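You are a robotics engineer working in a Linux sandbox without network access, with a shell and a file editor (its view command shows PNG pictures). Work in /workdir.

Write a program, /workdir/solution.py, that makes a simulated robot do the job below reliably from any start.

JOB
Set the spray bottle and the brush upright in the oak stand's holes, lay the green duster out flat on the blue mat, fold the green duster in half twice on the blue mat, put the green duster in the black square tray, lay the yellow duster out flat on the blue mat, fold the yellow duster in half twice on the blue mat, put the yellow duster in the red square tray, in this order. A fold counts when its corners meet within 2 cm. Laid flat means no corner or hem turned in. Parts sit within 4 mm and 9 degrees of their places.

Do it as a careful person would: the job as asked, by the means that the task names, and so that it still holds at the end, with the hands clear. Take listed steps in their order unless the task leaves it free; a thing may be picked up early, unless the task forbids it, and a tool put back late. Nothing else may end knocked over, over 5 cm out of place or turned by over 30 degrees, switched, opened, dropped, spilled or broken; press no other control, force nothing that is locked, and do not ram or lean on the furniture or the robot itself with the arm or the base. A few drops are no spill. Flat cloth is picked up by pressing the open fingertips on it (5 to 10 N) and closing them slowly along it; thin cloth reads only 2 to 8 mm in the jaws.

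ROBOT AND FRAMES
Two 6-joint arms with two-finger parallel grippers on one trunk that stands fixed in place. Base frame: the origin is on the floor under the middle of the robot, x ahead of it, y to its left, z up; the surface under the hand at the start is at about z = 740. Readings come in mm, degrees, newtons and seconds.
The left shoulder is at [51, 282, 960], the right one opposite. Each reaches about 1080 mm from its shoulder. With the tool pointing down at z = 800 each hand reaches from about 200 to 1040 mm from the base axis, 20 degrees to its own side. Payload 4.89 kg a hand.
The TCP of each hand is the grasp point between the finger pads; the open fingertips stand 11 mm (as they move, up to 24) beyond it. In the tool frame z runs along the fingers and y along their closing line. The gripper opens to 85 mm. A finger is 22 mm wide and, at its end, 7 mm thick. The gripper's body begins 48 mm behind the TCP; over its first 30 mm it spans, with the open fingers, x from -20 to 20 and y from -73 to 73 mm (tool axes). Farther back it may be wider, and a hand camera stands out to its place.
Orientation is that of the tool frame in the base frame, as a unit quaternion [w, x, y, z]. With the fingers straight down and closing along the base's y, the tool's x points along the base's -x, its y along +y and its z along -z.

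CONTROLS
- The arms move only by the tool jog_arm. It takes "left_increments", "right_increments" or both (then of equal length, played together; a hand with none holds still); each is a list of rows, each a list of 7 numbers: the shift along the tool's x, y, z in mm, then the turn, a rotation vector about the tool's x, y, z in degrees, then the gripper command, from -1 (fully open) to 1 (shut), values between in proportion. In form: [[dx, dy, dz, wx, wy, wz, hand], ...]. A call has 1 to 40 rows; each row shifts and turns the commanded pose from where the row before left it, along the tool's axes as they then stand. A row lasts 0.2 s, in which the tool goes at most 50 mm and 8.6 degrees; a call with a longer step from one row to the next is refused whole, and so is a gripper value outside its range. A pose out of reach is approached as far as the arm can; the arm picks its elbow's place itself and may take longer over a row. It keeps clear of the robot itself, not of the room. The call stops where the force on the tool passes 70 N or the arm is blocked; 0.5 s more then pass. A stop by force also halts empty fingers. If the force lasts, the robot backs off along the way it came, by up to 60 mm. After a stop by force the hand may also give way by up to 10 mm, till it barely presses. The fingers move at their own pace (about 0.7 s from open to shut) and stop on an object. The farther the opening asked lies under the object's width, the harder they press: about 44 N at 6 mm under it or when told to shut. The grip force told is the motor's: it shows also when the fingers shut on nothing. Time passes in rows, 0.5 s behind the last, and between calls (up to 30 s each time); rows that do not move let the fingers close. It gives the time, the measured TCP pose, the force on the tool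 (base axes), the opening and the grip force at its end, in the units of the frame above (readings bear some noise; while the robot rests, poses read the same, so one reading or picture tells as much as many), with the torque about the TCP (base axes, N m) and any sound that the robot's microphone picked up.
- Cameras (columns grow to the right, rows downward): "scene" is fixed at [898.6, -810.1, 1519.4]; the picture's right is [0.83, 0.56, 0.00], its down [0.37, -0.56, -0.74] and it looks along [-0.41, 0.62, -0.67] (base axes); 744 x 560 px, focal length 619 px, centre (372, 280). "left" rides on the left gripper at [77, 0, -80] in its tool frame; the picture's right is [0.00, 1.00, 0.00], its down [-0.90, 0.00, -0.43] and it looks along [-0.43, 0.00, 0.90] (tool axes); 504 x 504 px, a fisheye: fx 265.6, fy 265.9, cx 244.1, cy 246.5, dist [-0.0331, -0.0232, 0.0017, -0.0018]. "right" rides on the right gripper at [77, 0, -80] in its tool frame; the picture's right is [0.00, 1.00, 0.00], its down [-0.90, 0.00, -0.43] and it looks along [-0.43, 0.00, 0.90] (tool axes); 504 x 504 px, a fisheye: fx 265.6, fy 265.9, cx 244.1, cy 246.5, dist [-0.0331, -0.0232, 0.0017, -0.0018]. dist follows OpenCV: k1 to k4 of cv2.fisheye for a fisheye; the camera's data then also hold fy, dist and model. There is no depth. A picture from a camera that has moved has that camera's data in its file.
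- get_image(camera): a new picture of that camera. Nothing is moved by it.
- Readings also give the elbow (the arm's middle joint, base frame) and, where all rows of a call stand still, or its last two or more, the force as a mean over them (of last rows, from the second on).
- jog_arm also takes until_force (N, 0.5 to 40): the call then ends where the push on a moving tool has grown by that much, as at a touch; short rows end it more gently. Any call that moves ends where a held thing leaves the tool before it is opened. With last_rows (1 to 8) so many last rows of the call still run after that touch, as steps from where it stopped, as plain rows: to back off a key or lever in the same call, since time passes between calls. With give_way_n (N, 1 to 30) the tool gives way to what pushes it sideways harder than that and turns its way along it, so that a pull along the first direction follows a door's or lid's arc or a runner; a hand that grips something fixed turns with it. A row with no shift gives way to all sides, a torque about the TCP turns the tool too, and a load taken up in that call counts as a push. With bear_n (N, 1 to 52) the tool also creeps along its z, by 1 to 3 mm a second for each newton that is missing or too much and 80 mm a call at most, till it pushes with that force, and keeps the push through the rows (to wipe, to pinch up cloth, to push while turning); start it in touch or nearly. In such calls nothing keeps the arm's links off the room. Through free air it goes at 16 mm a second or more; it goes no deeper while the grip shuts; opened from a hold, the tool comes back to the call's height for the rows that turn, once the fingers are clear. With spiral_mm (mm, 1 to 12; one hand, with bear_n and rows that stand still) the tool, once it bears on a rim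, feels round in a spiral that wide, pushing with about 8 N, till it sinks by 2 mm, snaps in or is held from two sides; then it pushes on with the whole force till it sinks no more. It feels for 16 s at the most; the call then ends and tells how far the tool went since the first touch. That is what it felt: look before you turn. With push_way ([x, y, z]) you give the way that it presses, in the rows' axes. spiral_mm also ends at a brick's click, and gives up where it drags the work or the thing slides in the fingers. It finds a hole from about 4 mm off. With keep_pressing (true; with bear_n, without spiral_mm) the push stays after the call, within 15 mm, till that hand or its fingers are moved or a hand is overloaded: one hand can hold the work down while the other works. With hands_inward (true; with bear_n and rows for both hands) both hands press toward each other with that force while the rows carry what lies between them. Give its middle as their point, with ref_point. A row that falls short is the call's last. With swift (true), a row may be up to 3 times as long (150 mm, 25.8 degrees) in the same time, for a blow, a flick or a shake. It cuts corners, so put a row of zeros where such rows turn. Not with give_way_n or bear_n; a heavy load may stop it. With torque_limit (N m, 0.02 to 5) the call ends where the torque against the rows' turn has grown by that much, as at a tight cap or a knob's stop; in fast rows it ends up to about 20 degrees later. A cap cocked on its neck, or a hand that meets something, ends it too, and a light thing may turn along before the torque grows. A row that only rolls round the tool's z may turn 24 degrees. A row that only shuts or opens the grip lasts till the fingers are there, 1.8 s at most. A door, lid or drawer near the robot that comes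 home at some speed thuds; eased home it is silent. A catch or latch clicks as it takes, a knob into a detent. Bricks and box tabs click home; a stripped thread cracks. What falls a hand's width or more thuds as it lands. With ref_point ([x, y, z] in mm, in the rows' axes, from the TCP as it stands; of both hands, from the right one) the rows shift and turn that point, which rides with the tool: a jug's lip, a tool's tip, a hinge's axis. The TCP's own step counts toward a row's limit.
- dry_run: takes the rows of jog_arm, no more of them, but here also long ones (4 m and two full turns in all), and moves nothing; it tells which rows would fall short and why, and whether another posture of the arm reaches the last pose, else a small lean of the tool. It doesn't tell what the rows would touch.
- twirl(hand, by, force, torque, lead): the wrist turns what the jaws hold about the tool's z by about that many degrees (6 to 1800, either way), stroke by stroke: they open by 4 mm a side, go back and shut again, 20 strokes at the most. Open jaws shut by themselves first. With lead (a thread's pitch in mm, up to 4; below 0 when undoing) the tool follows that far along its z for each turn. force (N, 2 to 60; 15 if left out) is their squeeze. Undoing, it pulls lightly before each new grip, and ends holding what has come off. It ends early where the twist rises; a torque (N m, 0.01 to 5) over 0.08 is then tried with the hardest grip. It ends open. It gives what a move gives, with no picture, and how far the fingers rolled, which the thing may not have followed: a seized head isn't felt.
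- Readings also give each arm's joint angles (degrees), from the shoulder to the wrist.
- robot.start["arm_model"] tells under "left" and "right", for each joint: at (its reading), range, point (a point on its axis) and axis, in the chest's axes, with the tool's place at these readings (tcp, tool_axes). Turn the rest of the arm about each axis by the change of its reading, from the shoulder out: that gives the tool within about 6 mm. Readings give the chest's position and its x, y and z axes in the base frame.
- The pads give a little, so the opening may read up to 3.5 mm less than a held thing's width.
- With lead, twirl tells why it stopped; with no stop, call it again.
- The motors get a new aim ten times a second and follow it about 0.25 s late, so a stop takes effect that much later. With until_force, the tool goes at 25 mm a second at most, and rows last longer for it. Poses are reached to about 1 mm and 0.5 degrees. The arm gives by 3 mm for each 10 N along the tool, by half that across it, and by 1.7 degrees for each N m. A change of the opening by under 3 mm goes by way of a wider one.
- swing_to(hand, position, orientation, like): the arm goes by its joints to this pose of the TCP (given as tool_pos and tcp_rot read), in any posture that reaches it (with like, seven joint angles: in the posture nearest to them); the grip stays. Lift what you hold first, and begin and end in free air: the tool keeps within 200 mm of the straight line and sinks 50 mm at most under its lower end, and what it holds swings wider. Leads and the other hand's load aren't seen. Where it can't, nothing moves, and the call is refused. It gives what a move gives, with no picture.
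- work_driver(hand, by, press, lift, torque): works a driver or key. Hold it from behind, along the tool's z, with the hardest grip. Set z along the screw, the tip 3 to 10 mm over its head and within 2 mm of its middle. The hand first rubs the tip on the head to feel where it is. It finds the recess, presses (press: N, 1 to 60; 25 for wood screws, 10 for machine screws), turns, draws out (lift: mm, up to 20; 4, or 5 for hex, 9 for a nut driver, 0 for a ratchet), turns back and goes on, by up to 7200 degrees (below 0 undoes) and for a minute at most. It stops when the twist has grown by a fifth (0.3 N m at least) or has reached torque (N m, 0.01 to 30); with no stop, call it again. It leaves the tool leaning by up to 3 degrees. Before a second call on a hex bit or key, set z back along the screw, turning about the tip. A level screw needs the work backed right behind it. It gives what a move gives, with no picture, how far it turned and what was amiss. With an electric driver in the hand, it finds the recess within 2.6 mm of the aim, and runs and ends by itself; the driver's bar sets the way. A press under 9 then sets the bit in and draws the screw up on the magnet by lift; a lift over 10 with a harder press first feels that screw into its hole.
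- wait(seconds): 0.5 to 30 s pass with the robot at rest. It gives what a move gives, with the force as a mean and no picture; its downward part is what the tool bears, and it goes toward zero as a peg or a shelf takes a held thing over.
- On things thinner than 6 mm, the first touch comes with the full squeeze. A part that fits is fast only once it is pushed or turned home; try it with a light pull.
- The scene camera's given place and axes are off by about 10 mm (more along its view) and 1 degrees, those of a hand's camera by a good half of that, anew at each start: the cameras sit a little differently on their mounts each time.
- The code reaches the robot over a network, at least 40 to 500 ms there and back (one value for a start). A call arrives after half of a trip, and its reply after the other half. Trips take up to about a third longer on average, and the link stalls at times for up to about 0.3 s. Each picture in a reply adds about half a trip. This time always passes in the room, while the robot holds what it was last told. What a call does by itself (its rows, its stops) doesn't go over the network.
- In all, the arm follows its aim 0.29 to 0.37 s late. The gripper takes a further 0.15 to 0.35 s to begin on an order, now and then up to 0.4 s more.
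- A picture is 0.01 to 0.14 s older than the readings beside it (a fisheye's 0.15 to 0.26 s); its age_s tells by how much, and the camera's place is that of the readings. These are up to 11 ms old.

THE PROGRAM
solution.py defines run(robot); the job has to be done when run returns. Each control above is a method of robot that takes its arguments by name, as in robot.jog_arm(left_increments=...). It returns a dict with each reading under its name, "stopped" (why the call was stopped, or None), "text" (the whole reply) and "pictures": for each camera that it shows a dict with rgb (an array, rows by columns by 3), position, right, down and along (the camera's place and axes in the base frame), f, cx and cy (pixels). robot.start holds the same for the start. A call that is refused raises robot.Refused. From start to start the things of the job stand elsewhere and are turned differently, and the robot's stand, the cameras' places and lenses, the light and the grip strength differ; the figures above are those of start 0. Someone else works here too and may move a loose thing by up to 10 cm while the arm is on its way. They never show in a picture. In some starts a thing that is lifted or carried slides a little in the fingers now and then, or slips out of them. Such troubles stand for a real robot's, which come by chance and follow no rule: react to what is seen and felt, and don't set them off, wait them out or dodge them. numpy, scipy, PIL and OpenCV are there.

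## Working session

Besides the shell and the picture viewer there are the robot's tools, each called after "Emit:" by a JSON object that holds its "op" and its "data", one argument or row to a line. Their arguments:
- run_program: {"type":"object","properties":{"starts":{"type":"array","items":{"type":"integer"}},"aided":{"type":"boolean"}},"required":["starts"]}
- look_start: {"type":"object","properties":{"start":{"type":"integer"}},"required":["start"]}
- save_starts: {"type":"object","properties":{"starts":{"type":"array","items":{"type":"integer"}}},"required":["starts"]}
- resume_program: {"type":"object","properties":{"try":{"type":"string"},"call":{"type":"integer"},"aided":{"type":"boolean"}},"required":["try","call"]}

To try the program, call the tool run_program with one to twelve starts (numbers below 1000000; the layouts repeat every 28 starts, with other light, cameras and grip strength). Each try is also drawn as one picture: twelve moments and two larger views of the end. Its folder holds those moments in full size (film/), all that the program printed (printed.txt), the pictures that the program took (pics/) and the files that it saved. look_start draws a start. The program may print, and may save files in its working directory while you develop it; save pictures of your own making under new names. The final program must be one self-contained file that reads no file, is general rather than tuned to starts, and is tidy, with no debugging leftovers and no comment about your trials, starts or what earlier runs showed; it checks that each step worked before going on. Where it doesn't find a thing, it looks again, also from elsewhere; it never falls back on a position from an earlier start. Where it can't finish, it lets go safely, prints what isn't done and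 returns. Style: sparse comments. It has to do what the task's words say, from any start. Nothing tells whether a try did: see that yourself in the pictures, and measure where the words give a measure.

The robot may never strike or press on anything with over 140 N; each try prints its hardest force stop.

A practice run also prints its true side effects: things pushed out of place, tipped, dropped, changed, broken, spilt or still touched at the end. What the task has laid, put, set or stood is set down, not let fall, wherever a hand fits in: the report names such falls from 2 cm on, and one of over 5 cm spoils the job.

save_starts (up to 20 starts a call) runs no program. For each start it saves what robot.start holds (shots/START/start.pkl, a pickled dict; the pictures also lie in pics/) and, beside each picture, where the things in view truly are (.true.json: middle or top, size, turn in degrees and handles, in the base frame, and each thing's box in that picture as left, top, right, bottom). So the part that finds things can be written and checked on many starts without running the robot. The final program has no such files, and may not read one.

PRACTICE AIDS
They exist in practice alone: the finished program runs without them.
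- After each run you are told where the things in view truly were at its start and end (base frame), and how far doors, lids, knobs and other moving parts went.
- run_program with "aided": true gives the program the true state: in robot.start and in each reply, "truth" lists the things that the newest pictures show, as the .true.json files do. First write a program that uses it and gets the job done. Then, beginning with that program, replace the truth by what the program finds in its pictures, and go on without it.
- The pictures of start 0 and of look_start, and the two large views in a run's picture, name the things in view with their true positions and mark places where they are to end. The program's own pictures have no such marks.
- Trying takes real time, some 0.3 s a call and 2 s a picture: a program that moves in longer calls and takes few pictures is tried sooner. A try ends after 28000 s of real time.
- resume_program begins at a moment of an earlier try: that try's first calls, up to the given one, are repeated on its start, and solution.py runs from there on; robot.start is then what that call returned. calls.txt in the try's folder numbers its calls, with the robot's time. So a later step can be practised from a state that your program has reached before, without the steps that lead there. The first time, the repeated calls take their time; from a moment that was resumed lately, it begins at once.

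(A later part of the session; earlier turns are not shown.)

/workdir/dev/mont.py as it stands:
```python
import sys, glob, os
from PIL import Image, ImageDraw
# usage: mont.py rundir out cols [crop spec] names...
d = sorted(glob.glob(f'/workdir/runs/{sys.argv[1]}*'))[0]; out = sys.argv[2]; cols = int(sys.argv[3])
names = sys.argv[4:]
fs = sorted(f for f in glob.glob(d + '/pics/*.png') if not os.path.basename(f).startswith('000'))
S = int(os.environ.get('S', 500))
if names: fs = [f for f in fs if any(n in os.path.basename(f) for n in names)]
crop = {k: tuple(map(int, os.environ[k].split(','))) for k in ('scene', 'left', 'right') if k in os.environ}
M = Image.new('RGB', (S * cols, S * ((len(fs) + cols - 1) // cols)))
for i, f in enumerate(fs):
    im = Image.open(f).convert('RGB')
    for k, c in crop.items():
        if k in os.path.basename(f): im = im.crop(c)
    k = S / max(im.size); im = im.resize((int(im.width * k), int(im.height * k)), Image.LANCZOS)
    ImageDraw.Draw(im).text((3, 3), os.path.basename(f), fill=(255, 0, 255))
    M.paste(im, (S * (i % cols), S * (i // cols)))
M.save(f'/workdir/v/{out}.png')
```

Emit:
{"op": "run_program", "data": {
  "starts": [0,1,3,13,18,23],
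  "aided": true
}}

```text
start 0: the program ran to its end; ended at 54 s after 38 calls; force stops 0; side effects: none; picture: runs/009_start0/film.png
truly, at the start (base frame, mm): oak stand middle [600.0, -470.0, 756.0], turned 178.0 degrees; spray bottle middle [474.0, -480.0, 790.0], turned -56.0 degrees; dusting brush middle [416.0, -438.0, 780.0], turned -108.0 degrees; green duster middle [512.0, 360.0, 751.0]; blue mat top [635.0, 45.0, 742.0], turned -90.0 degrees; duster tray black top [513.0, -275.0, 744.0], turned -26.0 degrees; yellow duster middle [791.0, 385.0, 753.0]; duster tray red top [757.0, -238.0, 744.0], turned -95.0 degrees; square tray middle [513.0, -275.0, 750.0], turned -26.0 degrees; spacer frame middle [620.0, -905.0, 754.0], turned -90.0 degrees
truly, at the end (base frame, mm): oak stand middle [600.0, -470.0, 756.0], turned 178.0 degrees; spray bottle middle [474.0, -480.0, 790.0], turned -56.0 degrees; dusting brush middle [416.0, -438.0, 780.0], turned -108.0 degrees; green duster middle [512.0, 360.0, 751.0]; blue mat top [635.0, 45.0, 742.0], turned -90.0 degrees; duster tray black top [513.0, -275.0, 744.0], turned -26.0 degrees; yellow duster middle [791.0, 385.0, 753.0]; duster tray red top [757.0, -238.0, 744.0], turned -95.0 degrees; square tray middle [757.0, -238.0, 750.0], turned -95.0 degrees; square tray middle [513.0, -275.0, 750.0], turned -26.0 degrees
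0. 0.]
: t=6.5 | l [573.8, 28.1, 877.9] F[-0.5, 0.7, 0.2] w85.1 g0.1  
   err cal 0 [-1.2  0.1 -2.1] [-1.2  0.1 -2.1] [ 0.1  0.2 -0.1]
: t=11.6 | l [592.1, 65.7, 924.4] F[0.8, 0.4, -0.9] w85.1 g0.0  
   err cal -15 [-1.3  0.3  1.6] [-1.3  0.3  1.6] [-0.1 -0.2 -0. ]
: t=14.6 | l [507.6, 329.2, 941.4] F[-1.2, 0.6, 0.0] w85.1 g0.1  
   err green 0 [-1.4 -0.8  1.4] [-1.4 -0.8  1.4] [0.2 0.1 0.2]
: t=16.8 | l [749.0, 354.5, 937.6] F[0.2, 0.1, 0.2] w85.1 g0.0  
   err yellow 0 [ 1.  -0.5 -2.4] [ 1.  -0.5 -2.4] [-0.1  0.   0.2]
: t=19.0 | l [447.8, 400.7, 1002.1] F[-0.2, 0.1, -0.7] w85.1 g0.0  
: t=22.6 | r [595.0, -15.7, 1001.0] F[-0.3, -0.4, 0.5] w85.2 g0.1  
   err cal 0 [ 3.  -0.7  1. ] [ 3.  -0.7  1. ] [0. 0. 0.]
: t=26.0 | r [571.6, 62.0, 879.5] F[-0.3, 0.3, 0.0] w85.2 g0.1  
   err cal 0 [-3.4  0.  -0.5] [-3.4  0.  -0.5] [0.  0.2 0.2]
: t=31.0 | r [592.6, 24.3, 922.9] F[-0.5, -0.1, -0.6] w85.2 g0.1  
   err cal -15 [-0.8 -0.3  0.1] [-0.8 -0.3  0.1] [-0.  -0.1  0.1]
: t=34.0 | r [582.2, -388.2, 1049.8] F[-0.1, -0.5, 0.4] w85.2 g0.1  
   err over 0 [ 0.2 -3.2 -0.2] [ 0.2 -3.2 -0.2] [ 0.1  0.1 -0.2]
: t=35.9 | r [713.1, -432.5, 1020.9] F[-1.1, 0.2, -0.3] w85.2 g0.1  
   err over 0 [1.1 2.5 0.9] [1.1 2.5 0.9] [ 0.   0.  -0.1]
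: t=38.1 | r [528.4, -480.3, 891.8] F[-0.4, 0.2, -0.6] w85.2 g0.0  
   err bottle 0 [-2.6 -0.3  1.8] [-2.6 -0.3  1.8] [ 0.   0.  -0.1]
: t=39.7 | r [473.8, -438.5, 887.1] F[-0.6, 0.0, -0.5] w85.2 g0.0  
   err brush 0 [ 0.8 -0.5 -2.9] [ 0.8 -0.5 -2.9] [0.1 0.  0.3]
: t=41.7 | r [657.3, -471.2, 890.2] F[0.2, -0.1, -0.3] w85.2 g0.1  
   err stand 0 [ 0.3 -1.2  0.2] [ 0.3 -1.2  0.2] [-0.1 -0.3 -0.2]
: t=44.0 | r [569.5, -272.2, 900.4] F[-0.3, 0.0, -0.6] w85.2 g0.1  
   err black 0 [-0.5  2.8  0.4] [-0.5  2.8  0.4] [-0.1  0.2  0.3]
: t=46.2 | r [814.3, -239.4, 898.2] F[0.5, 0.3, 0.8] w85.2 g0.0  
   err red 0 [ 0.3 -1.4 -1.8] [ 0.3 -1.4 -1.8] [ 0.1  0.  -0.3]
still: t=47.4 | r [814.2, -239.6, 898.4] F[-0.3, 0.7, -0.3] w85.2 g0.0  
still: t=48.5 | r [814.2, -239.5, 898.4] F[-0.4, -0.4, 0.1] w85.2 g0.1  
still: t=49.7 | r [814.2, -239.5, 898.4] F[0.5, -1.1, -0.9] w85.2 g0.1  
up: t=50.8 | l [447.9, 400.5, 1001.9] F[-0.8, 0.5, 0.1] w85.1 g0.1 | r [812.9, -239.9, 979.2] F[0.0, 0.6, 0.8] w85.2 g0.1  
down: t=51.9 | l [447.8, 400.6, 1001.9] F[0.7, 0.2, 0.0] w85.1 g0.1 | r [813.7, -239.6, 900.5] F[0.3, 0.8, -0.6] w85.2 g0.1  
wait: t=53.5 | l [447.8, 400.5, 1001.9] F[0.9, 0.9, 0.1] w85.1 g0.1 | r [813.8, -239.7, 900.1] F[0.2, 0.8, 0.5] w85.2 g0.1

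start 1: the program ran to its end; ended at 64 s after 38 calls; force stops 0; side effects: none; picture: runs/009_start1/film.png
truly, at the start (base frame, mm): oak stand middle [843.0, -395.0, 756.0], turned -157.0 degrees; spray bottle middle [712.0, -357.0, 790.0], turned 68.0 degrees; dusting brush middle [867.0, -310.0, 780.0], turned -89.0 degrees; green duster middle [713.0, 480.0, 751.0]; blue mat top [835.0, 95.0, 742.0], turned -90.0 degrees; duster tray black top [724.0, -200.0, 744.0], turned -100.0 degrees; yellow duster middle [1002.0, 448.0, 753.0]; duster tray red top [944.0, -188.0, 744.0], turned -87.0 degrees; square tray middle [724.0, -200.0, 750.0], turned -100.0 degrees; square tray middle [944.0, -188.0, 750.0], turned -87.0 degrees
truly, at the end (base frame, mm): oak stand middle [843.0, -395.0, 756.0], turned -157.0 degrees; spray bottle middle [712.0, -357.0, 790.0], turned 68.0 degrees; dusting brush middle [867.0, -310.0, 780.0], turned -89.0 degrees; green duster middle [713.0, 480.0, 751.0]; blue mat top [835.0, 95.0, 742.0], turned -90.0 degrees; duster tray black top [724.0, -200.0, 744.0], turned -100.0 degrees; yellow duster middle [1002.0, 448.0, 753.0]; duster tray red top [944.0, -188.0, 744.0], turned -87.0 degrees; square tray middle [944.0, -188.0, 750.0], turned -87.0 degrees; square tray middle [724.0, -200.0, 750.0], turned -100.0 degrees
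. 0.]
: t=8.7 | l [775.7, 77.5, 880.0] F[0.4, 0.1, 0.7] w85.3 g0.0  
   err cal 0 [ 0.7 -0.5  0. ] [ 0.7 -0.5  0. ] [0.2 0.2 0.1]
: t=14.1 | l [793.2, 116.0, 922.0] F[0.3, 0.5, 0.6] w85.3 g0.1  
   err cal -15 [-0.2  0.6 -0.8] [-0.2  0.6 -0.8] [-0.2 -0.1  0.1]
: t=17.6 | l [710.2, 449.9, 941.0] F[0.2, 0.0, -0.3] w85.3 g0.0  
   err green 0 [ 0.2 -0.1  1. ] [ 0.2 -0.1  1. ] [ 0.1 -0.2  0. ]
: t=20.4 | l [968.2, 418.8, 947.2] F[0.2, 0.5, -0.3] w85.3 g0.0  
   err yellow 6 [ 1.3  0.8 -1.3] [ 1.3  0.8 -1.3] [-0.   0.3  0.1]
: t=23.9 | l [447.6, 401.0, 999.5] F[-0.2, 0.1, -0.2] w85.3 g0.0  
: t=28.2 | r [793.3, 33.6, 998.7] F[0.4, 0.3, -0.1] w85.3 g0.1  
   err cal 0 [ 1.3 -1.4 -1.3] [ 1.3 -1.4 -1.3] [0. 0. 0.]
: t=32.0 | r [774.0, 111.9, 879.8] F[-0.4, 0.8, -0.1] w85.3 g0.0  
   err cal 0 [-1.  -0.1 -0.2] [-1.  -0.1 -0.2] [-0.2  0.2 -0.3]
: t=37.3 | r [793.5, 74.6, 923.0] F[0.0, 0.3, -0.5] w85.3 g0.1  
   err cal -15 [0.1 0.  0.2] [0.1 0.  0.2] [ 0.2 -0.2  0.2]
: t=40.7 | r [781.7, -335.5, 1050.6] F[0.2, 0.4, -0.3] w85.3 g0.1  
   err over 0 [-0.3 -0.5  0.6] [-0.3 -0.5  0.6] [ 0.  -0.2  0. ]
: t=42.9 | r [912.8, -384.9, 1019.3] F[0.3, -0.1, 0.6] w85.3 g0.0  
   err over 0 [ 0.8  0.1 -0.7] [ 0.8  0.1 -0.7] [ 0.   0.  -0.1]
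: t=45.3 | r [767.6, -356.4, 889.9] F[-0.6, -0.6, 0.1] w85.3 g0.0  
   err bottle 0 [-1.4  0.6 -0.1] [-1.4  0.6 -0.1] [ 0.   0.  -0.1]
: t=47.7 | r [924.6, -309.4, 889.4] F[0.5, -0.3, -0.5] w85.3 g0.0  
   err brush 0 [ 0.6  0.6 -0.6] [ 0.6  0.6 -0.6] [-0.1  0.2  0.5]
: t=49.7 | r [899.3, -395.4, 888.9] F[-0.1, -0.5, 0.7] w85.3 g0.0  
   err stand 0 [-0.7 -0.4 -1.1] [-0.7 -0.4 -1.1] [ 0.1  0.1 -0.1]
: t=52.3 | r [781.6, -198.7, 900.7] F[0.0, -0.1, -0.1] w85.3 g0.1  
   err black 0 [0.6 1.3 0.7] [0.6 1.3 0.7] [ 0.1  0.1 -0.1]
: t=55.1 | r [1030.1, -189.5, 950.7] F[0.8, 0.6, 0.1] w85.3 g0.0  
   err red 30 [-0.6 -1.5  1.5] [-0.6 -1.5  1.5] [ 0.  -0.  -0.1]
still: t=56.6 | r [1030.1, -189.4, 950.8] F[0.1, 1.2, -0.1] w85.3 g0.1  
still: t=58.0 | r [1030.1, -189.4, 950.8] F[0.1, 0.3, 0.0] w85.3 g0.1  
still: t=59.3 | r [1030.1, -189.4, 950.8] F[-0.3, -0.1, -0.1] w85.3 g0.1  
up: t=60.7 | l [447.9, 400.9, 999.7] F[0.8, -0.1, -0.9] w85.3 g0.0 | r [990.1, -188.5, 1020.5] F[0.4, 0.4, 0.5] w85.3 g0.0  
down: t=62.0 | l [447.9, 401.0, 999.7] F[0.7, 0.5, 0.0] w85.3 g0.1 | r [1030.2, -188.4, 950.6] F[0.0, -0.5, -0.3] w85.3 g0.1  
wait: t=63.7 | l [448.0, 400.9, 999.7] F[0.3, -0.3, -0.3] w85.3 g0.1 | r [1030.1, -188.6, 950.3] F[0.1, 0.3, 0.0] w85.3 g0.1

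start 3: the program ran to its end; ended at 62 s after 38 calls; force stops 0; side effects: none; picture: runs/009_start3/film.png
truly, at the start (base frame, mm): oak stand middle [765.0, -453.0, 756.0], turned 174.0 degrees; spray bottle middle [628.0, -413.0, 790.0], turned 136.0 degrees; dusting brush middle [762.0, -379.0, 780.0], turned -47.0 degrees; green duster middle [672.0, 395.0, 751.0]; blue mat top [785.0, 45.0, 742.0], turned -90.0 degrees; duster tray black top [679.0, -232.0, 744.0], turned -89.0 degrees; yellow duster middle [955.0, 356.0, 753.0]; duster tray red top [915.0, -266.0, 744.0], turned -104.0 degrees; square tray middle [679.0, -232.0, 750.0], turned -89.0 degrees; square tray middle [915.0, -266.0, 750.0], turned -104.0 degrees
truly, at the end (base frame, mm): oak stand middle [765.0, -453.0, 756.0], turned 174.0 degrees; spray bottle middle [628.0, -413.0, 790.0], turned 136.0 degrees; dusting brush middle [762.0, -379.0, 780.0], turned -47.0 degrees; green duster middle [672.0, 395.0, 751.0]; blue mat top [785.0, 45.0, 742.0], turned -90.0 degrees; duster tray black top [679.0, -232.0, 744.0], turned -89.0 degrees; yellow duster middle [955.0, 356.0, 753.0]; duster tray red top [915.0, -266.0, 744.0], turned -104.0 degrees; square tray middle [915.0, -266.0, 750.0], turned -104.0 degrees; square tray middle [679.0, -232.0, 750.0], turned -89.0 degrees
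. 0. 0.]
: t=8.7 | l [723.9, 28.7, 878.4] F[0.2, -0.4, -0.4] w85.3 g0.0  
   err cal 0 [-1.1  0.7 -1.6] [-1.1  0.7 -1.6] [ 0.1  0.1 -0.1]
: t=14.0 | l [743.5, 65.6, 922.2] F[-0.4, 0.7, 0.5] w85.3 g0.0  
   err cal -15 [ 0.1  0.2 -0.6] [ 0.1  0.2 -0.6] [-0.2 -0.1  0.1]
: t=17.3 | l [667.5, 364.2, 939.0] F[0.1, -0.4, 1.1] w85.3 g0.0  
   err green 0 [-1.5 -0.8 -1. ] [-1.5 -0.8 -1. ] [-0.1  0.   0.1]
: t=19.8 | l [909.1, 323.6, 942.1] F[0.6, 0.1, -0.2] w85.3 g0.1  
   err yellow 0 [-2.9 -2.4  2.1] [-2.9 -2.4  2.1] [-0.1  0.   0.1]
: t=23.8 | l [453.0, 405.2, 1002.8] F[-0.4, -0.6, -0.1] w85.3 g0.1  
: t=27.9 | r [735.3, -15.1, 1002.7] F[0.0, -0.4, -0.6] w85.4 g0.1  
   err cal 0 [-6.7 -0.1  2.7] [-6.7 -0.1  2.7] [0. 0. 0.]
: t=31.5 | r [730.2, 62.7, 876.0] F[0.7, 0.1, 0.1] w85.4 g0.0  
   err cal 0 [ 5.2  0.7 -4. ] [ 5.2  0.7 -4. ] [-0.2  0.1 -0.3]
: t=36.9 | r [743.1, 24.8, 923.0] F[0.5, -0.7, 0.4] w85.4 g0.1  
   err cal -15 [-0.3  0.2  0.2] [-0.3  0.2  0.2] [ 0.3 -0.2  0.3]
: t=40.2 | r [732.6, -384.1, 1049.1] F[-0.7, 0.8, -0.4] w85.4 g0.0  
   err over 0 [ 0.6  0.9 -0.9] [ 0.6  0.9 -0.9] [0.  0.2 0. ]
: t=42.3 | r [862.1, -436.7, 1020.4] F[0.0, 0.3, -0.2] w85.4 g0.0  
   err over 0 [ 0.1 -1.7  0.4] [ 0.1 -1.7  0.4] [0. 0. 0.]
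: t=44.8 | r [685.3, -413.2, 890.4] F[-0.2, 0.3, 0.1] w85.4 g0.0  
   err bottle 0 [ 0.3 -0.2  0.4] [ 0.3 -0.2  0.4] [ 0.  -0.1 -0.1]
: t=46.9 | r [816.7, -378.8, 889.3] F[0.1, 0.3, 0.2] w85.4 g0.1  
   err brush 0 [-2.3  0.2 -0.7] [-2.3  0.2 -0.7] [0. 0. 0.]
: t=48.8 | r [823.8, -454.8, 893.6] F[-0.5, -0.5, 1.1] w85.4 g0.1  
   err stand 0 [ 1.8 -1.8  3.6] [ 1.8 -1.8  3.6] [ 0.   0.  -0.1]
: t=51.2 | r [736.4, -230.2, 896.3] F[0.1, -0.4, 0.3] w85.4 g0.0  
   err black 0 [ 0.4  1.8 -3.7] [ 0.4  1.8 -3.7] [ 0.  -0.1 -0.1]
: t=54.0 | r [987.6, -265.9, 920.8] F[0.1, -0.4, -0.1] w85.4 g0.1  
   err red 12 [0.6 0.1 3. ] [0.6 0.1 3. ] [-0.3  0.4  0.2]
still: t=55.5 | r [987.5, -265.8, 920.6] F[0.5, -0.1, 0.9] w85.4 g0.1  
still: t=56.7 | r [987.5, -265.8, 920.5] F[0.0, -0.7, -0.6] w85.4 g0.0  
still: t=57.9 | r [987.5, -265.8, 920.5] F[0.2, -0.1, -0.2] w85.4 g0.0  
up: t=59.4 | l [453.1, 405.0, 1002.9] F[-0.4, 0.3, -0.2] w85.3 g0.0 | r [970.8, -265.8, 1000.7] F[0.3, 0.1, -0.4] w85.4 g0.1  
down: t=60.7 | l [453.1, 405.1, 1002.9] F[-0.4, -0.4, 0.0] w85.3 g0.0 | r [988.5, -265.9, 919.4] F[0.1, -0.5, 0.8] w85.4 g0.2  
wait: t=62.4 | l [453.0, 405.1, 1002.9] F[-0.3, -0.4, 0.0] w85.3 g0.0 | r [988.3, -266.0, 919.2] F[0.2, 0.1, 0.3] w85.4 g0.1

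start 13: the program ran to its end; ended at 63 s after 38 calls; force stops 0; side effects: none; picture: runs/009_start13/film.png
truly, at the start (base frame, mm): oak stand middle [979.0, -520.0, 756.0], turned 66.0 degrees; spray bottle middle [811.0, -515.0, 790.0], turned 94.0 degrees; dusting brush middle [734.0, -461.0, 780.0], turned -69.0 degrees; green duster middle [716.0, 314.0, 751.0]; blue mat top [835.0, -5.0, 742.0], turned -90.0 degrees; duster tray black top [726.0, -300.0, 744.0], turned -95.0 degrees; yellow duster middle [982.0, 350.0, 753.0]; duster tray red top [955.0, -321.0, 744.0], turned -77.0 degrees; square tray middle [726.0, -300.0, 750.0], turned -95.0 degrees
truly, at the end (base frame, mm): oak stand middle [979.0, -520.0, 756.0], turned 66.0 degrees; spray bottle middle [811.0, -515.0, 790.0], turned 94.0 degrees; dusting brush middle [734.0, -461.0, 780.0], turned -69.0 degrees; green duster middle [716.0, 314.0, 751.0]; blue mat top [835.0, -5.0, 742.0], turned -90.0 degrees; duster tray black top [726.0, -300.0, 744.0], turned -95.0 degrees; yellow duster middle [982.0, 350.0, 753.0]; duster tray red top [955.0, -321.0, 744.0], turned -77.0 degrees; square tray middle [955.0, -321.0, 750.0], turned -77.0 degrees; square tray middle [726.0, -300.0, 750.0], turned -95.0 degrees
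770.5, -18.4, 881.5] F[0.6, 0.3, 0.2] w85.1 g0.0  
   err cal 0 [-4.5  3.6  1.5] [-4.5  3.6  1.5] [ 0.1  0.2 -0.1]
: t=13.9 | l [793.4, 14.5, 920.7] F[0.0, -0.3, -0.5] w85.1 g0.0  
   err cal -15 [ 0.  -0.9 -2.1] [ 0.  -0.9 -2.1] [-0.3 -0.2  0.1]
: t=17.2 | l [713.0, 285.9, 939.5] F[0.9, 0.6, -1.7] w85.1 g0.0  
   err green 0 [ 0.   1.9 -0.5] [ 0.   1.9 -0.5] [0.  0.1 0.2]
: t=19.7 | l [943.0, 321.1, 945.7] F[0.5, 0.1, -0.6] w85.1 g0.0  
   err yellow 3 [-0.1  1.1  1.6] [-0.1  1.1  1.6] [ 0.1 -0.2 -0.2]
: t=23.9 | l [449.0, 397.8, 998.8] F[-0.3, -0.1, -0.1] w85.1 g0.0  
: t=27.8 | r [794.4, -65.3, 1002.0] F[0.6, -0.3, -0.8] w85.3 g0.0  
   err cal 0 [ 2.4 -0.3  2. ] [ 2.4 -0.3  2. ] [0. 0. 0.]
: t=31.5 | r [776.5, 11.9, 880.6] F[0.0, -0.3, 0.0] w85.3 g0.2  
   err cal 0 [ 1.5 -0.1  0.6] [ 1.5 -0.1  0.6] [-0.3  0.2  0. ]
: t=36.8 | r [792.9, -24.0, 922.6] F[0.3, -1.0, 0.3] w85.3 g0.2  
   err cal -15 [-0.5  1.4 -0.2] [-0.5  1.4 -0.2] [ 0.2 -0.2  0.2]
: t=40.1 | r [778.1, -433.9, 1051.3] F[-0.5, -0.3, -0.5] w85.3 g0.1  
   err over 0 [-3.9  1.1  1.3] [-3.9  1.1  1.3] [ 0.2  0.1 -0.1]
: t=42.2 | r [916.4, -487.9, 1016.6] F[0.5, -1.3, 0.3] w85.3 g0.2  
   err over 0 [ 4.4 -2.9 -3.4] [ 4.4 -2.9 -3.4] [-0.3  0.  -0.1]
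: t=44.3 | r [867.4, -512.0, 889.5] F[-0.5, 0.7, 0.5] w85.3 g0.1  
   err bottle 0 [-0.6  3.  -0.5] [-0.6  3.  -0.5] [ 0.  -0.1 -0.1]
: t=46.2 | r [791.4, -462.5, 888.0] F[-0.5, 0.2, 0.6] w85.3 g0.0  
   err brush 0 [ 0.4 -1.5 -2. ] [ 0.4 -1.5 -2. ] [0.1 0.  0.3]
: t=48.9 | r [1068.5, -519.8, 945.5] F[-0.4, -0.4, -0.5] w85.3 g0.0  
   err stand 33 [1.4 0.2 0.7] [1.4 0.2 0.7] [ 0.1  0.2 -0.1]
: t=52.0 | r [779.5, -303.0, 903.0] F[0.6, -0.1, 0.5] w85.3 g0.1  
   err black 0 [-3.5 -3.   3. ] [-3.5 -3.   3. ] [ 0.   0.  -0.1]
: t=54.7 | r [1039.3, -321.7, 935.4] F[-0.2, 0.3, -1.2] w85.3 g0.1  
   err red 24 [ 1.4 -0.7 -2.8] [ 1.4 -0.7 -2.8] [-0.1 -0.  -0.1]
still: t=56.2 | r [1039.3, -321.7, 935.6] F[-0.1, -0.3, -0.2] w85.3 g0.1  
still: t=57.5 | r [1039.3, -321.7, 935.6] F[-0.7, -0.1, -0.1] w85.3 g0.1  
still: t=58.7 | r [1039.3, -321.6, 935.6] F[0.1, 0.4, 0.7] w85.3 g0.0  
up: t=59.9 | l [449.0, 397.7, 998.8] F[-0.5, -0.2, -0.3] w85.1 g0.1 | r [1005.5, -318.7, 1013.3] F[0.7, -0.3, -0.4] w85.3 g0.2  
down: t=61.2 | l [448.9, 397.9, 998.8] F[0.9, 0.5, -0.6] w85.1 g0.0 | r [1038.7, -317.9, 937.0] F[0.3, 0.3, -0.6] w85.3 g0.0  
wait: t=62.8 | l [448.9, 397.8, 998.9] F[-0.3, -0.7, 0.2] w85.1 g0.2 | r [1038.7, -318.2, 936.6] F[0.1, 0.0, -0.2] w85.3 g0.1

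start 18: the program ran to its end; ended at 57 s after 38 calls; force stops 0; side effects: none; picture: runs/009_start18/film.png
truly, at the start (base frame, mm): oak stand middle [787.0, -473.0, 756.0], turned -63.0 degrees; spray bottle middle [691.0, -479.0, 790.0], turned 17.0 degrees; dusting brush middle [613.0, -461.0, 780.0], turned 123.0 degrees; green duster middle [525.0, 322.0, 751.0]; blue mat top [635.0, -5.0, 742.0], turned -90.0 degrees; duster tray black top [528.0, -282.0, 744.0], turned -86.0 degrees; yellow duster middle [803.0, 366.0, 753.0]; duster tray red top [723.0, -285.0, 744.0], turned -91.0 degrees
truly, at the end (base frame, mm): oak stand middle [787.0, -473.0, 756.0], turned -63.0 degrees; spray bottle middle [691.0, -479.0, 790.0], turned 17.0 degrees; dusting brush middle [613.0, -461.0, 780.0], turned 123.0 degrees; green duster middle [525.0, 322.0, 751.0]; blue mat top [635.0, -5.0, 742.0], turned -90.0 degrees; duster tray black top [528.0, -282.0, 744.0], turned -86.0 degrees; yellow duster middle [803.0, 366.0, 753.0]; duster tray red top [723.0, -285.0, 744.0], turned -91.0 degrees; square tray middle [723.0, -285.0, 750.0], turned -91.0 degrees; square tray middle [528.0, -282.0, 750.0], turned -86.0 degrees
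.  0.3] [0. 0. 0.]
: t=6.8 | l [574.2, -22.4, 881.5] F[-0.8, 0.3, 0.2] w85.3 g0.1  
   err cal 0 [-0.8 -0.4  1.5] [-0.8 -0.4  1.5] [ 0.2  0.1 -0.1]
: t=12.0 | l [593.7, 15.8, 920.7] F[0.6, -0.4, 0.5] w85.3 g0.0  
   err cal -15 [ 0.3  0.4 -2.1] [ 0.3  0.4 -2.1] [-0.2 -0.1  0.1]
: t=15.2 | l [521.0, 292.7, 940.2] F[-0.2, 0.3, 0.1] w85.3 g0.1  
   err green 0 [-1.   0.7  0.2] [-1.   0.7  0.2] [0.1 0.1 0.1]
: t=17.7 | l [761.0, 335.6, 939.1] F[0.4, -0.1, 1.0] w85.3 g0.0  
   err yellow 0 [ 1.  -0.4 -0.9] [ 1.  -0.4 -0.9] [-0.1  0.   0.1]
: t=20.1 | l [449.6, 399.8, 1001.6] F[0.3, -0.1, 0.4] w85.3 g0.1  
: t=23.5 | r [591.7, -64.6, 999.9] F[0.5, 0.3, -0.7] w85.2 g0.0  
   err cal 0 [-0.3  0.4 -0.1] [-0.3  0.4 -0.1] [0. 0. 0.]
: t=27.2 | r [575.5, 12.3, 880.4] F[0.1, -0.3, -0.2] w85.2 g0.1  
   err cal 0 [0.5 0.3 0.4] [0.5 0.3 0.4] [-0.1  0.2  0.2]
: t=32.4 | r [593.2, -24.6, 922.2] F[0.2, 0.0, 0.3] w85.2 g0.0  
   err cal -15 [-0.2  0.8 -0.6] [-0.2  0.8 -0.6] [ 0.1 -0.5 -0.1]
: t=35.6 | r [581.6, -435.6, 1050.0] F[0.3, -0.1, 0.4] w85.2 g0.0  
   err over 0 [-0.4 -0.6  0. ] [-0.4 -0.6  0. ] [-0.1  0.1 -0.2]
: t=37.7 | r [712.6, -483.4, 1020.1] F[-0.1, 0.4, -0.7] w85.2 g0.0  
   err over 0 [0.6 1.6 0.1] [0.6 1.6 0.1] [-0.1  0.2  0.3]
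: t=39.7 | r [748.7, -479.7, 890.9] F[-0.6, -0.9, 0.4] w85.2 g0.1  
   err bottle 0 [ 0.7 -0.7  0.9] [ 0.7 -0.7  0.9] [ 0.3 -0.2 -0.2]
: t=41.5 | r [669.4, -461.0, 890.1] F[0.7, 0.3, -0.4] w85.2 g0.0  
   err brush 0 [-0.6  0.   0.1] [-0.6  0.   0.1] [-0.1  0.1  0.2]
: t=43.8 | r [845.1, -472.6, 890.1] F[0.4, 0.5, -0.3] w85.2 g0.0  
   err stand 0 [1.1 0.4 0.1] [1.1 0.4 0.1] [-0.3  0.  -0.2]
: t=46.6 | r [583.6, -283.2, 900.2] F[0.1, -0.2, -0.7] w85.2 g0.0  
   err black 0 [-1.4 -1.2  0.2] [-1.4 -1.2  0.2] [0.3 0.  0.2]
: t=48.9 | r [780.4, -284.0, 901.3] F[-0.2, -0.1, 0.0] w85.2 g0.0  
   err red 0 [0.4 1.  1.3] [0.4 1.  1.3] [ 0.1  0.  -0.3]
still: t=50.4 | r [780.3, -284.1, 901.4] F[-0.2, 0.3, -0.1] w85.2 g0.1  
still: t=51.5 | r [780.3, -284.1, 901.4] F[0.6, -0.2, 0.3] w85.2 g0.0  
still: t=52.8 | r [780.3, -284.1, 901.4] F[0.0, -0.2, 0.2] w85.2 g0.0  
up: t=53.9 | l [449.9, 399.6, 1001.5] F[-0.3, -0.2, -1.1] w85.3 g0.0 | r [779.7, -285.2, 980.0] F[0.0, -1.0, -1.2] w85.2 g0.0  
down: t=55.1 | l [449.7, 399.7, 1001.5] F[-0.4, 0.6, -0.3] w85.3 g0.1 | r [779.7, -285.0, 900.5] F[0.1, 0.4, 0.0] w85.2 g0.0  
wait: t=56.8 | l [449.8, 399.7, 1001.5] F[-0.3, -0.6, -0.1] w85.3 g0.0 | r [779.5, -285.0, 900.8] F[0.3, 0.4, 0.0] w85.2 g0.0

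start 23: the program ran to its end; ended at 63 s after 38 calls; force stops 0; side effects: none; picture: runs/009_start23/film.png
truly, at the start (base frame, mm): oak stand middle [743.0, -518.0, 756.0], turned 179.0 degrees; spray bottle middle [854.0, -437.0, 790.0], turned -143.0 degrees; dusting brush middle [701.0, -449.0, 780.0], turned -20.0 degrees; green duster middle [734.0, 358.0, 751.0]; blue mat top [835.0, -5.0, 742.0], turned -90.0 degrees; duster tray black top [723.0, -304.0, 744.0], turned -84.0 degrees; yellow duster middle [1023.0, 313.0, 753.0]; duster tray red top [965.0, -291.0, 744.0], turned -83.0 degrees; square tray middle [723.0, -304.0, 750.0], turned -84.0 degrees; square tray middle [965.0, -291.0, 750.0], turned -83.0 degrees
truly, at the end (base frame, mm): oak stand middle [743.0, -518.0, 756.0], turned 179.0 degrees; spray bottle middle [854.0, -437.0, 790.0], turned -143.0 degrees; dusting brush middle [701.0, -449.0, 780.0], turned -20.0 degrees; green duster middle [734.0, 358.0, 751.0]; blue mat top [835.0, -5.0, 742.0], turned -90.0 degrees; duster tray black top [723.0, -304.0, 744.0], turned -84.0 degrees; yellow duster middle [1023.0, 313.0, 753.0]; duster tray red top [965.0, -291.0, 744.0], turned -83.0 degrees; square tray middle [965.0, -291.0, 750.0], turned -83.0 degrees; square tray middle [723.0, -304.0, 750.0], turned -84.0 degrees
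-1.1] [0. 0. 0.]
: t=8.7 | l [773.5, -20.7, 881.4] F[-0.5, 0.4, -0.4] w85.6 g0.0  
   err cal 0 [-1.5  1.3  1.4] [-1.5  1.3  1.4] [-0.2  0.1 -0.2]
: t=14.1 | l [795.8, 14.6, 922.2] F[1.5, 0.0, 0.2] w85.6 g0.0  
   err cal -15 [ 2.4 -0.8 -0.6] [ 2.4 -0.8 -0.6] [ 0.3 -0.2  0.3]
: t=17.5 | l [731.2, 329.5, 940.9] F[-0.5, -0.5, 0.1] w85.6 g0.0  
   err green 0 [0.2 1.5 0.9] [0.2 1.5 0.9] [-0.2  0.1 -0.2]
: t=20.2 | l [998.9, 282.8, 965.4] F[-0.4, -0.7, -0.9] w85.6 g0.1  
   err yellow 18 [-2.1 -0.2 -2.3] [-2.1 -0.2 -2.3] [ 0.2  0.1 -0.1]
: t=23.8 | l [451.2, 397.1, 999.1] F[0.3, 0.0, 0.1] w85.6 g0.1  
: t=27.7 | r [791.2, -64.9, 997.5] F[1.5, 0.1, -0.2] w85.3 g0.1  
   err cal 0 [-0.8  0.1 -2.5] [-0.8  0.1 -2.5] [0. 0. 0.]
: t=31.5 | r [776.0, 14.0, 880.1] F[-0.8, 0.6, -0.9] w85.3 g0.1  
   err cal 0 [1.  2.  0.1] [1.  2.  0.1] [-0.1 -0.1  0. ]
: t=36.9 | r [793.9, -24.7, 923.4] F[0.1, -0.7, -0.8] w85.3 g0.1  
   err cal -15 [0.5 0.7 0.6] [0.5 0.7 0.6] [-0.1  0.1 -0.3]
: t=40.2 | r [784.4, -437.9, 1050.9] F[0.3, -0.1, -0.3] w85.3 g0.0  
   err over 0 [ 2.4 -2.9  0.9] [ 2.4 -2.9  0.9] [ 0.1  0.1 -0.1]
: t=42.5 | r [912.5, -484.5, 1021.7] F[0.7, -0.5, 0.0] w85.3 g0.1  
   err over 0 [0.5 0.5 1.7] [0.5 0.5 1.7] [0.1 0.1 0.3]
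: t=44.7 | r [907.2, -436.9, 888.3] F[0.4, -0.3, 0.3] w85.3 g0.2  
   err bottle 0 [-3.8  0.1 -1.7] [-3.8  0.1 -1.7] [ 0.  -0.3 -0.1]
: t=46.8 | r [763.0, -446.9, 889.5] F[0.5, -0.2, 0.0] w85.3 g0.2  
   err brush 0 [ 5.   2.1 -0.5] [ 5.   2.1 -0.5] [-0.2  0.1 -0.1]
: t=48.8 | r [799.0, -517.3, 891.8] F[-0.4, 0.0, -0.6] w85.3 g0.2  
   err stand 0 [-1.   0.7  1.8] [-1.   0.7  1.8] [0.5 0.2 0.2]
: t=51.4 | r [777.6, -306.3, 897.3] F[-0.5, 0.7, 0.1] w85.3 g0.1  
   err black 0 [-2.4 -2.3 -2.7] [-2.4 -2.3 -2.7] [-0.3 -0.2  0.1]
: t=54.2 | r [1051.8, -290.9, 950.2] F[-0.7, -0.8, 0.4] w85.3 g0.0  
   err red 30 [0.1 0.1 1. ] [0.1 0.1 1. ] [0.1 0.2 0. ]
still: t=55.7 | r [1051.8, -290.9, 950.3] F[-1.3, -0.6, -0.1] w85.3 g0.1  
still: t=57.0 | r [1051.8, -290.9, 950.3] F[-0.8, -0.3, -0.4] w85.3 g0.1  
still: t=58.3 | r [1051.8, -290.9, 950.3] F[-0.2, 0.7, 1.0] w85.3 g0.0  
up: t=59.5 | l [452.2, 397.3, 999.8] F[0.7, -0.6, -0.3] w85.6 g0.1 | r [1012.6, -291.1, 1018.9] F[-0.6, 0.9, 0.1] w85.3 g0.0  
down: t=60.8 | l [452.2, 397.4, 999.8] F[-0.6, -0.5, 0.4] w85.6 g0.1 | r [1051.8, -289.4, 949.9] F[0.0, 0.7, 0.8] w85.3 g0.0  
wait: t=62.5 | l [452.2, 397.3, 999.8] F[-0.4, -0.2, -0.2] w85.6 g0.1 | r [1052.0, -289.8, 949.3] F[-0.3, 0.3, 0.1] w85.3 g0.1
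```

```bash
cd /workdir/dev; cat ../runs/009_start1/printed.txt | grep -v '^:'; S=400 python3 mont.py 009_start1 m 5
```

```text
   err cal 0 [-0.8  0.8  0.3] [-0.8  0.8  0.3] [0. 0. 0.]
   err cal 0 [ 0.7 -0.5  0. ] [ 0.7 -0.5  0. ] [0.2 0.2 0.1]
   err cal -15 [-0.2  0.6 -0.8] [-0.2  0.6 -0.8] [-0.2 -0.1  0.1]
   err green 0 [ 0.2 -0.1  1. ] [ 0.2 -0.1  1. ] [ 0.1 -0.2  0. ]
   err yellow 6 [ 1.3  0.8 -1.3] [ 1.3  0.8 -1.3] [-0.   0.3  0.1]
   err cal 0 [ 1.3 -1.4 -1.3] [ 1.3 -1.4 -1.3] [0. 0. 0.]
   err cal 0 [-1.  -0.1 -0.2] [-1.  -0.1 -0.2] [-0.2  0.2 -0.3]
   err cal -15 [0.1 0.  0.2] [0.1 0.  0.2] [ 0.2 -0.2  0.2]
   err over 0 [-0.3 -0.5  0.6] [-0.3 -0.5  0.6] [ 0.  -0.2  0. ]
   err over 0 [ 0.8  0.1 -0.7] [ 0.8  0.1 -0.7] [ 0.   0.  -0.1]
   err bottle 0 [-1.4  0.6 -0.1] [-1.4  0.6 -0.1] [ 0.   0.  -0.1]
   err brush 0 [ 0.6  0.6 -0.6] [ 0.6  0.6 -0.6] [-0.1  0.2  0.5]
   err stand 0 [-0.7 -0.4 -1.1] [-0.7 -0.4 -1.1] [ 0.1  0.1 -0.1]
   err black 0 [0.6 1.3 0.7] [0.6 1.3 0.7] [ 0.1  0.1 -0.1]
   err red 30 [-0.6 -1.5  1.5] [-0.6 -1.5  1.5] [ 0.  -0.  -0.1]
still: t=56.6 | r [1030.1, -189.4, 950.8] F[0.1, 1.2, -0.1] w85.3 g0.1  
still: t=58.0 | r [1030.1, -189.4, 950.8] F[0.1, 0.3, 0.0] w85.3 g0.1  
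still: t=59.3 | r [1030.1, -189.4, 950.8] F[-0.3, -0.1, -0.1] w85.3 g0.1  
up: t=60.7 | l [447.9, 400.9, 999.7] F[0.8, -0.1, -0.9] w85.3 g0.0 | r [990.1, -188.5, 1020.5] F[0.4, 0.4, 0.5] w85.3 g0.0  
down: t=62.0 | l [447.9, 401.0, 999.7] F[0.7, 0.5, 0.0] w85.3 g0.1 | r [1030.2, -188.4, 950.6] F[0.0, -0.5, -0.3] w85.3 g0.1  
wait: t=63.7 | l [448.0, 400.9, 999.7] F[0.3, -0.3, -0.3] w85.3 g0.1 | r [1030.1, -188.6, 950.3] F[0.1, 0.3, 0.0] w85.3 g0.1  
```

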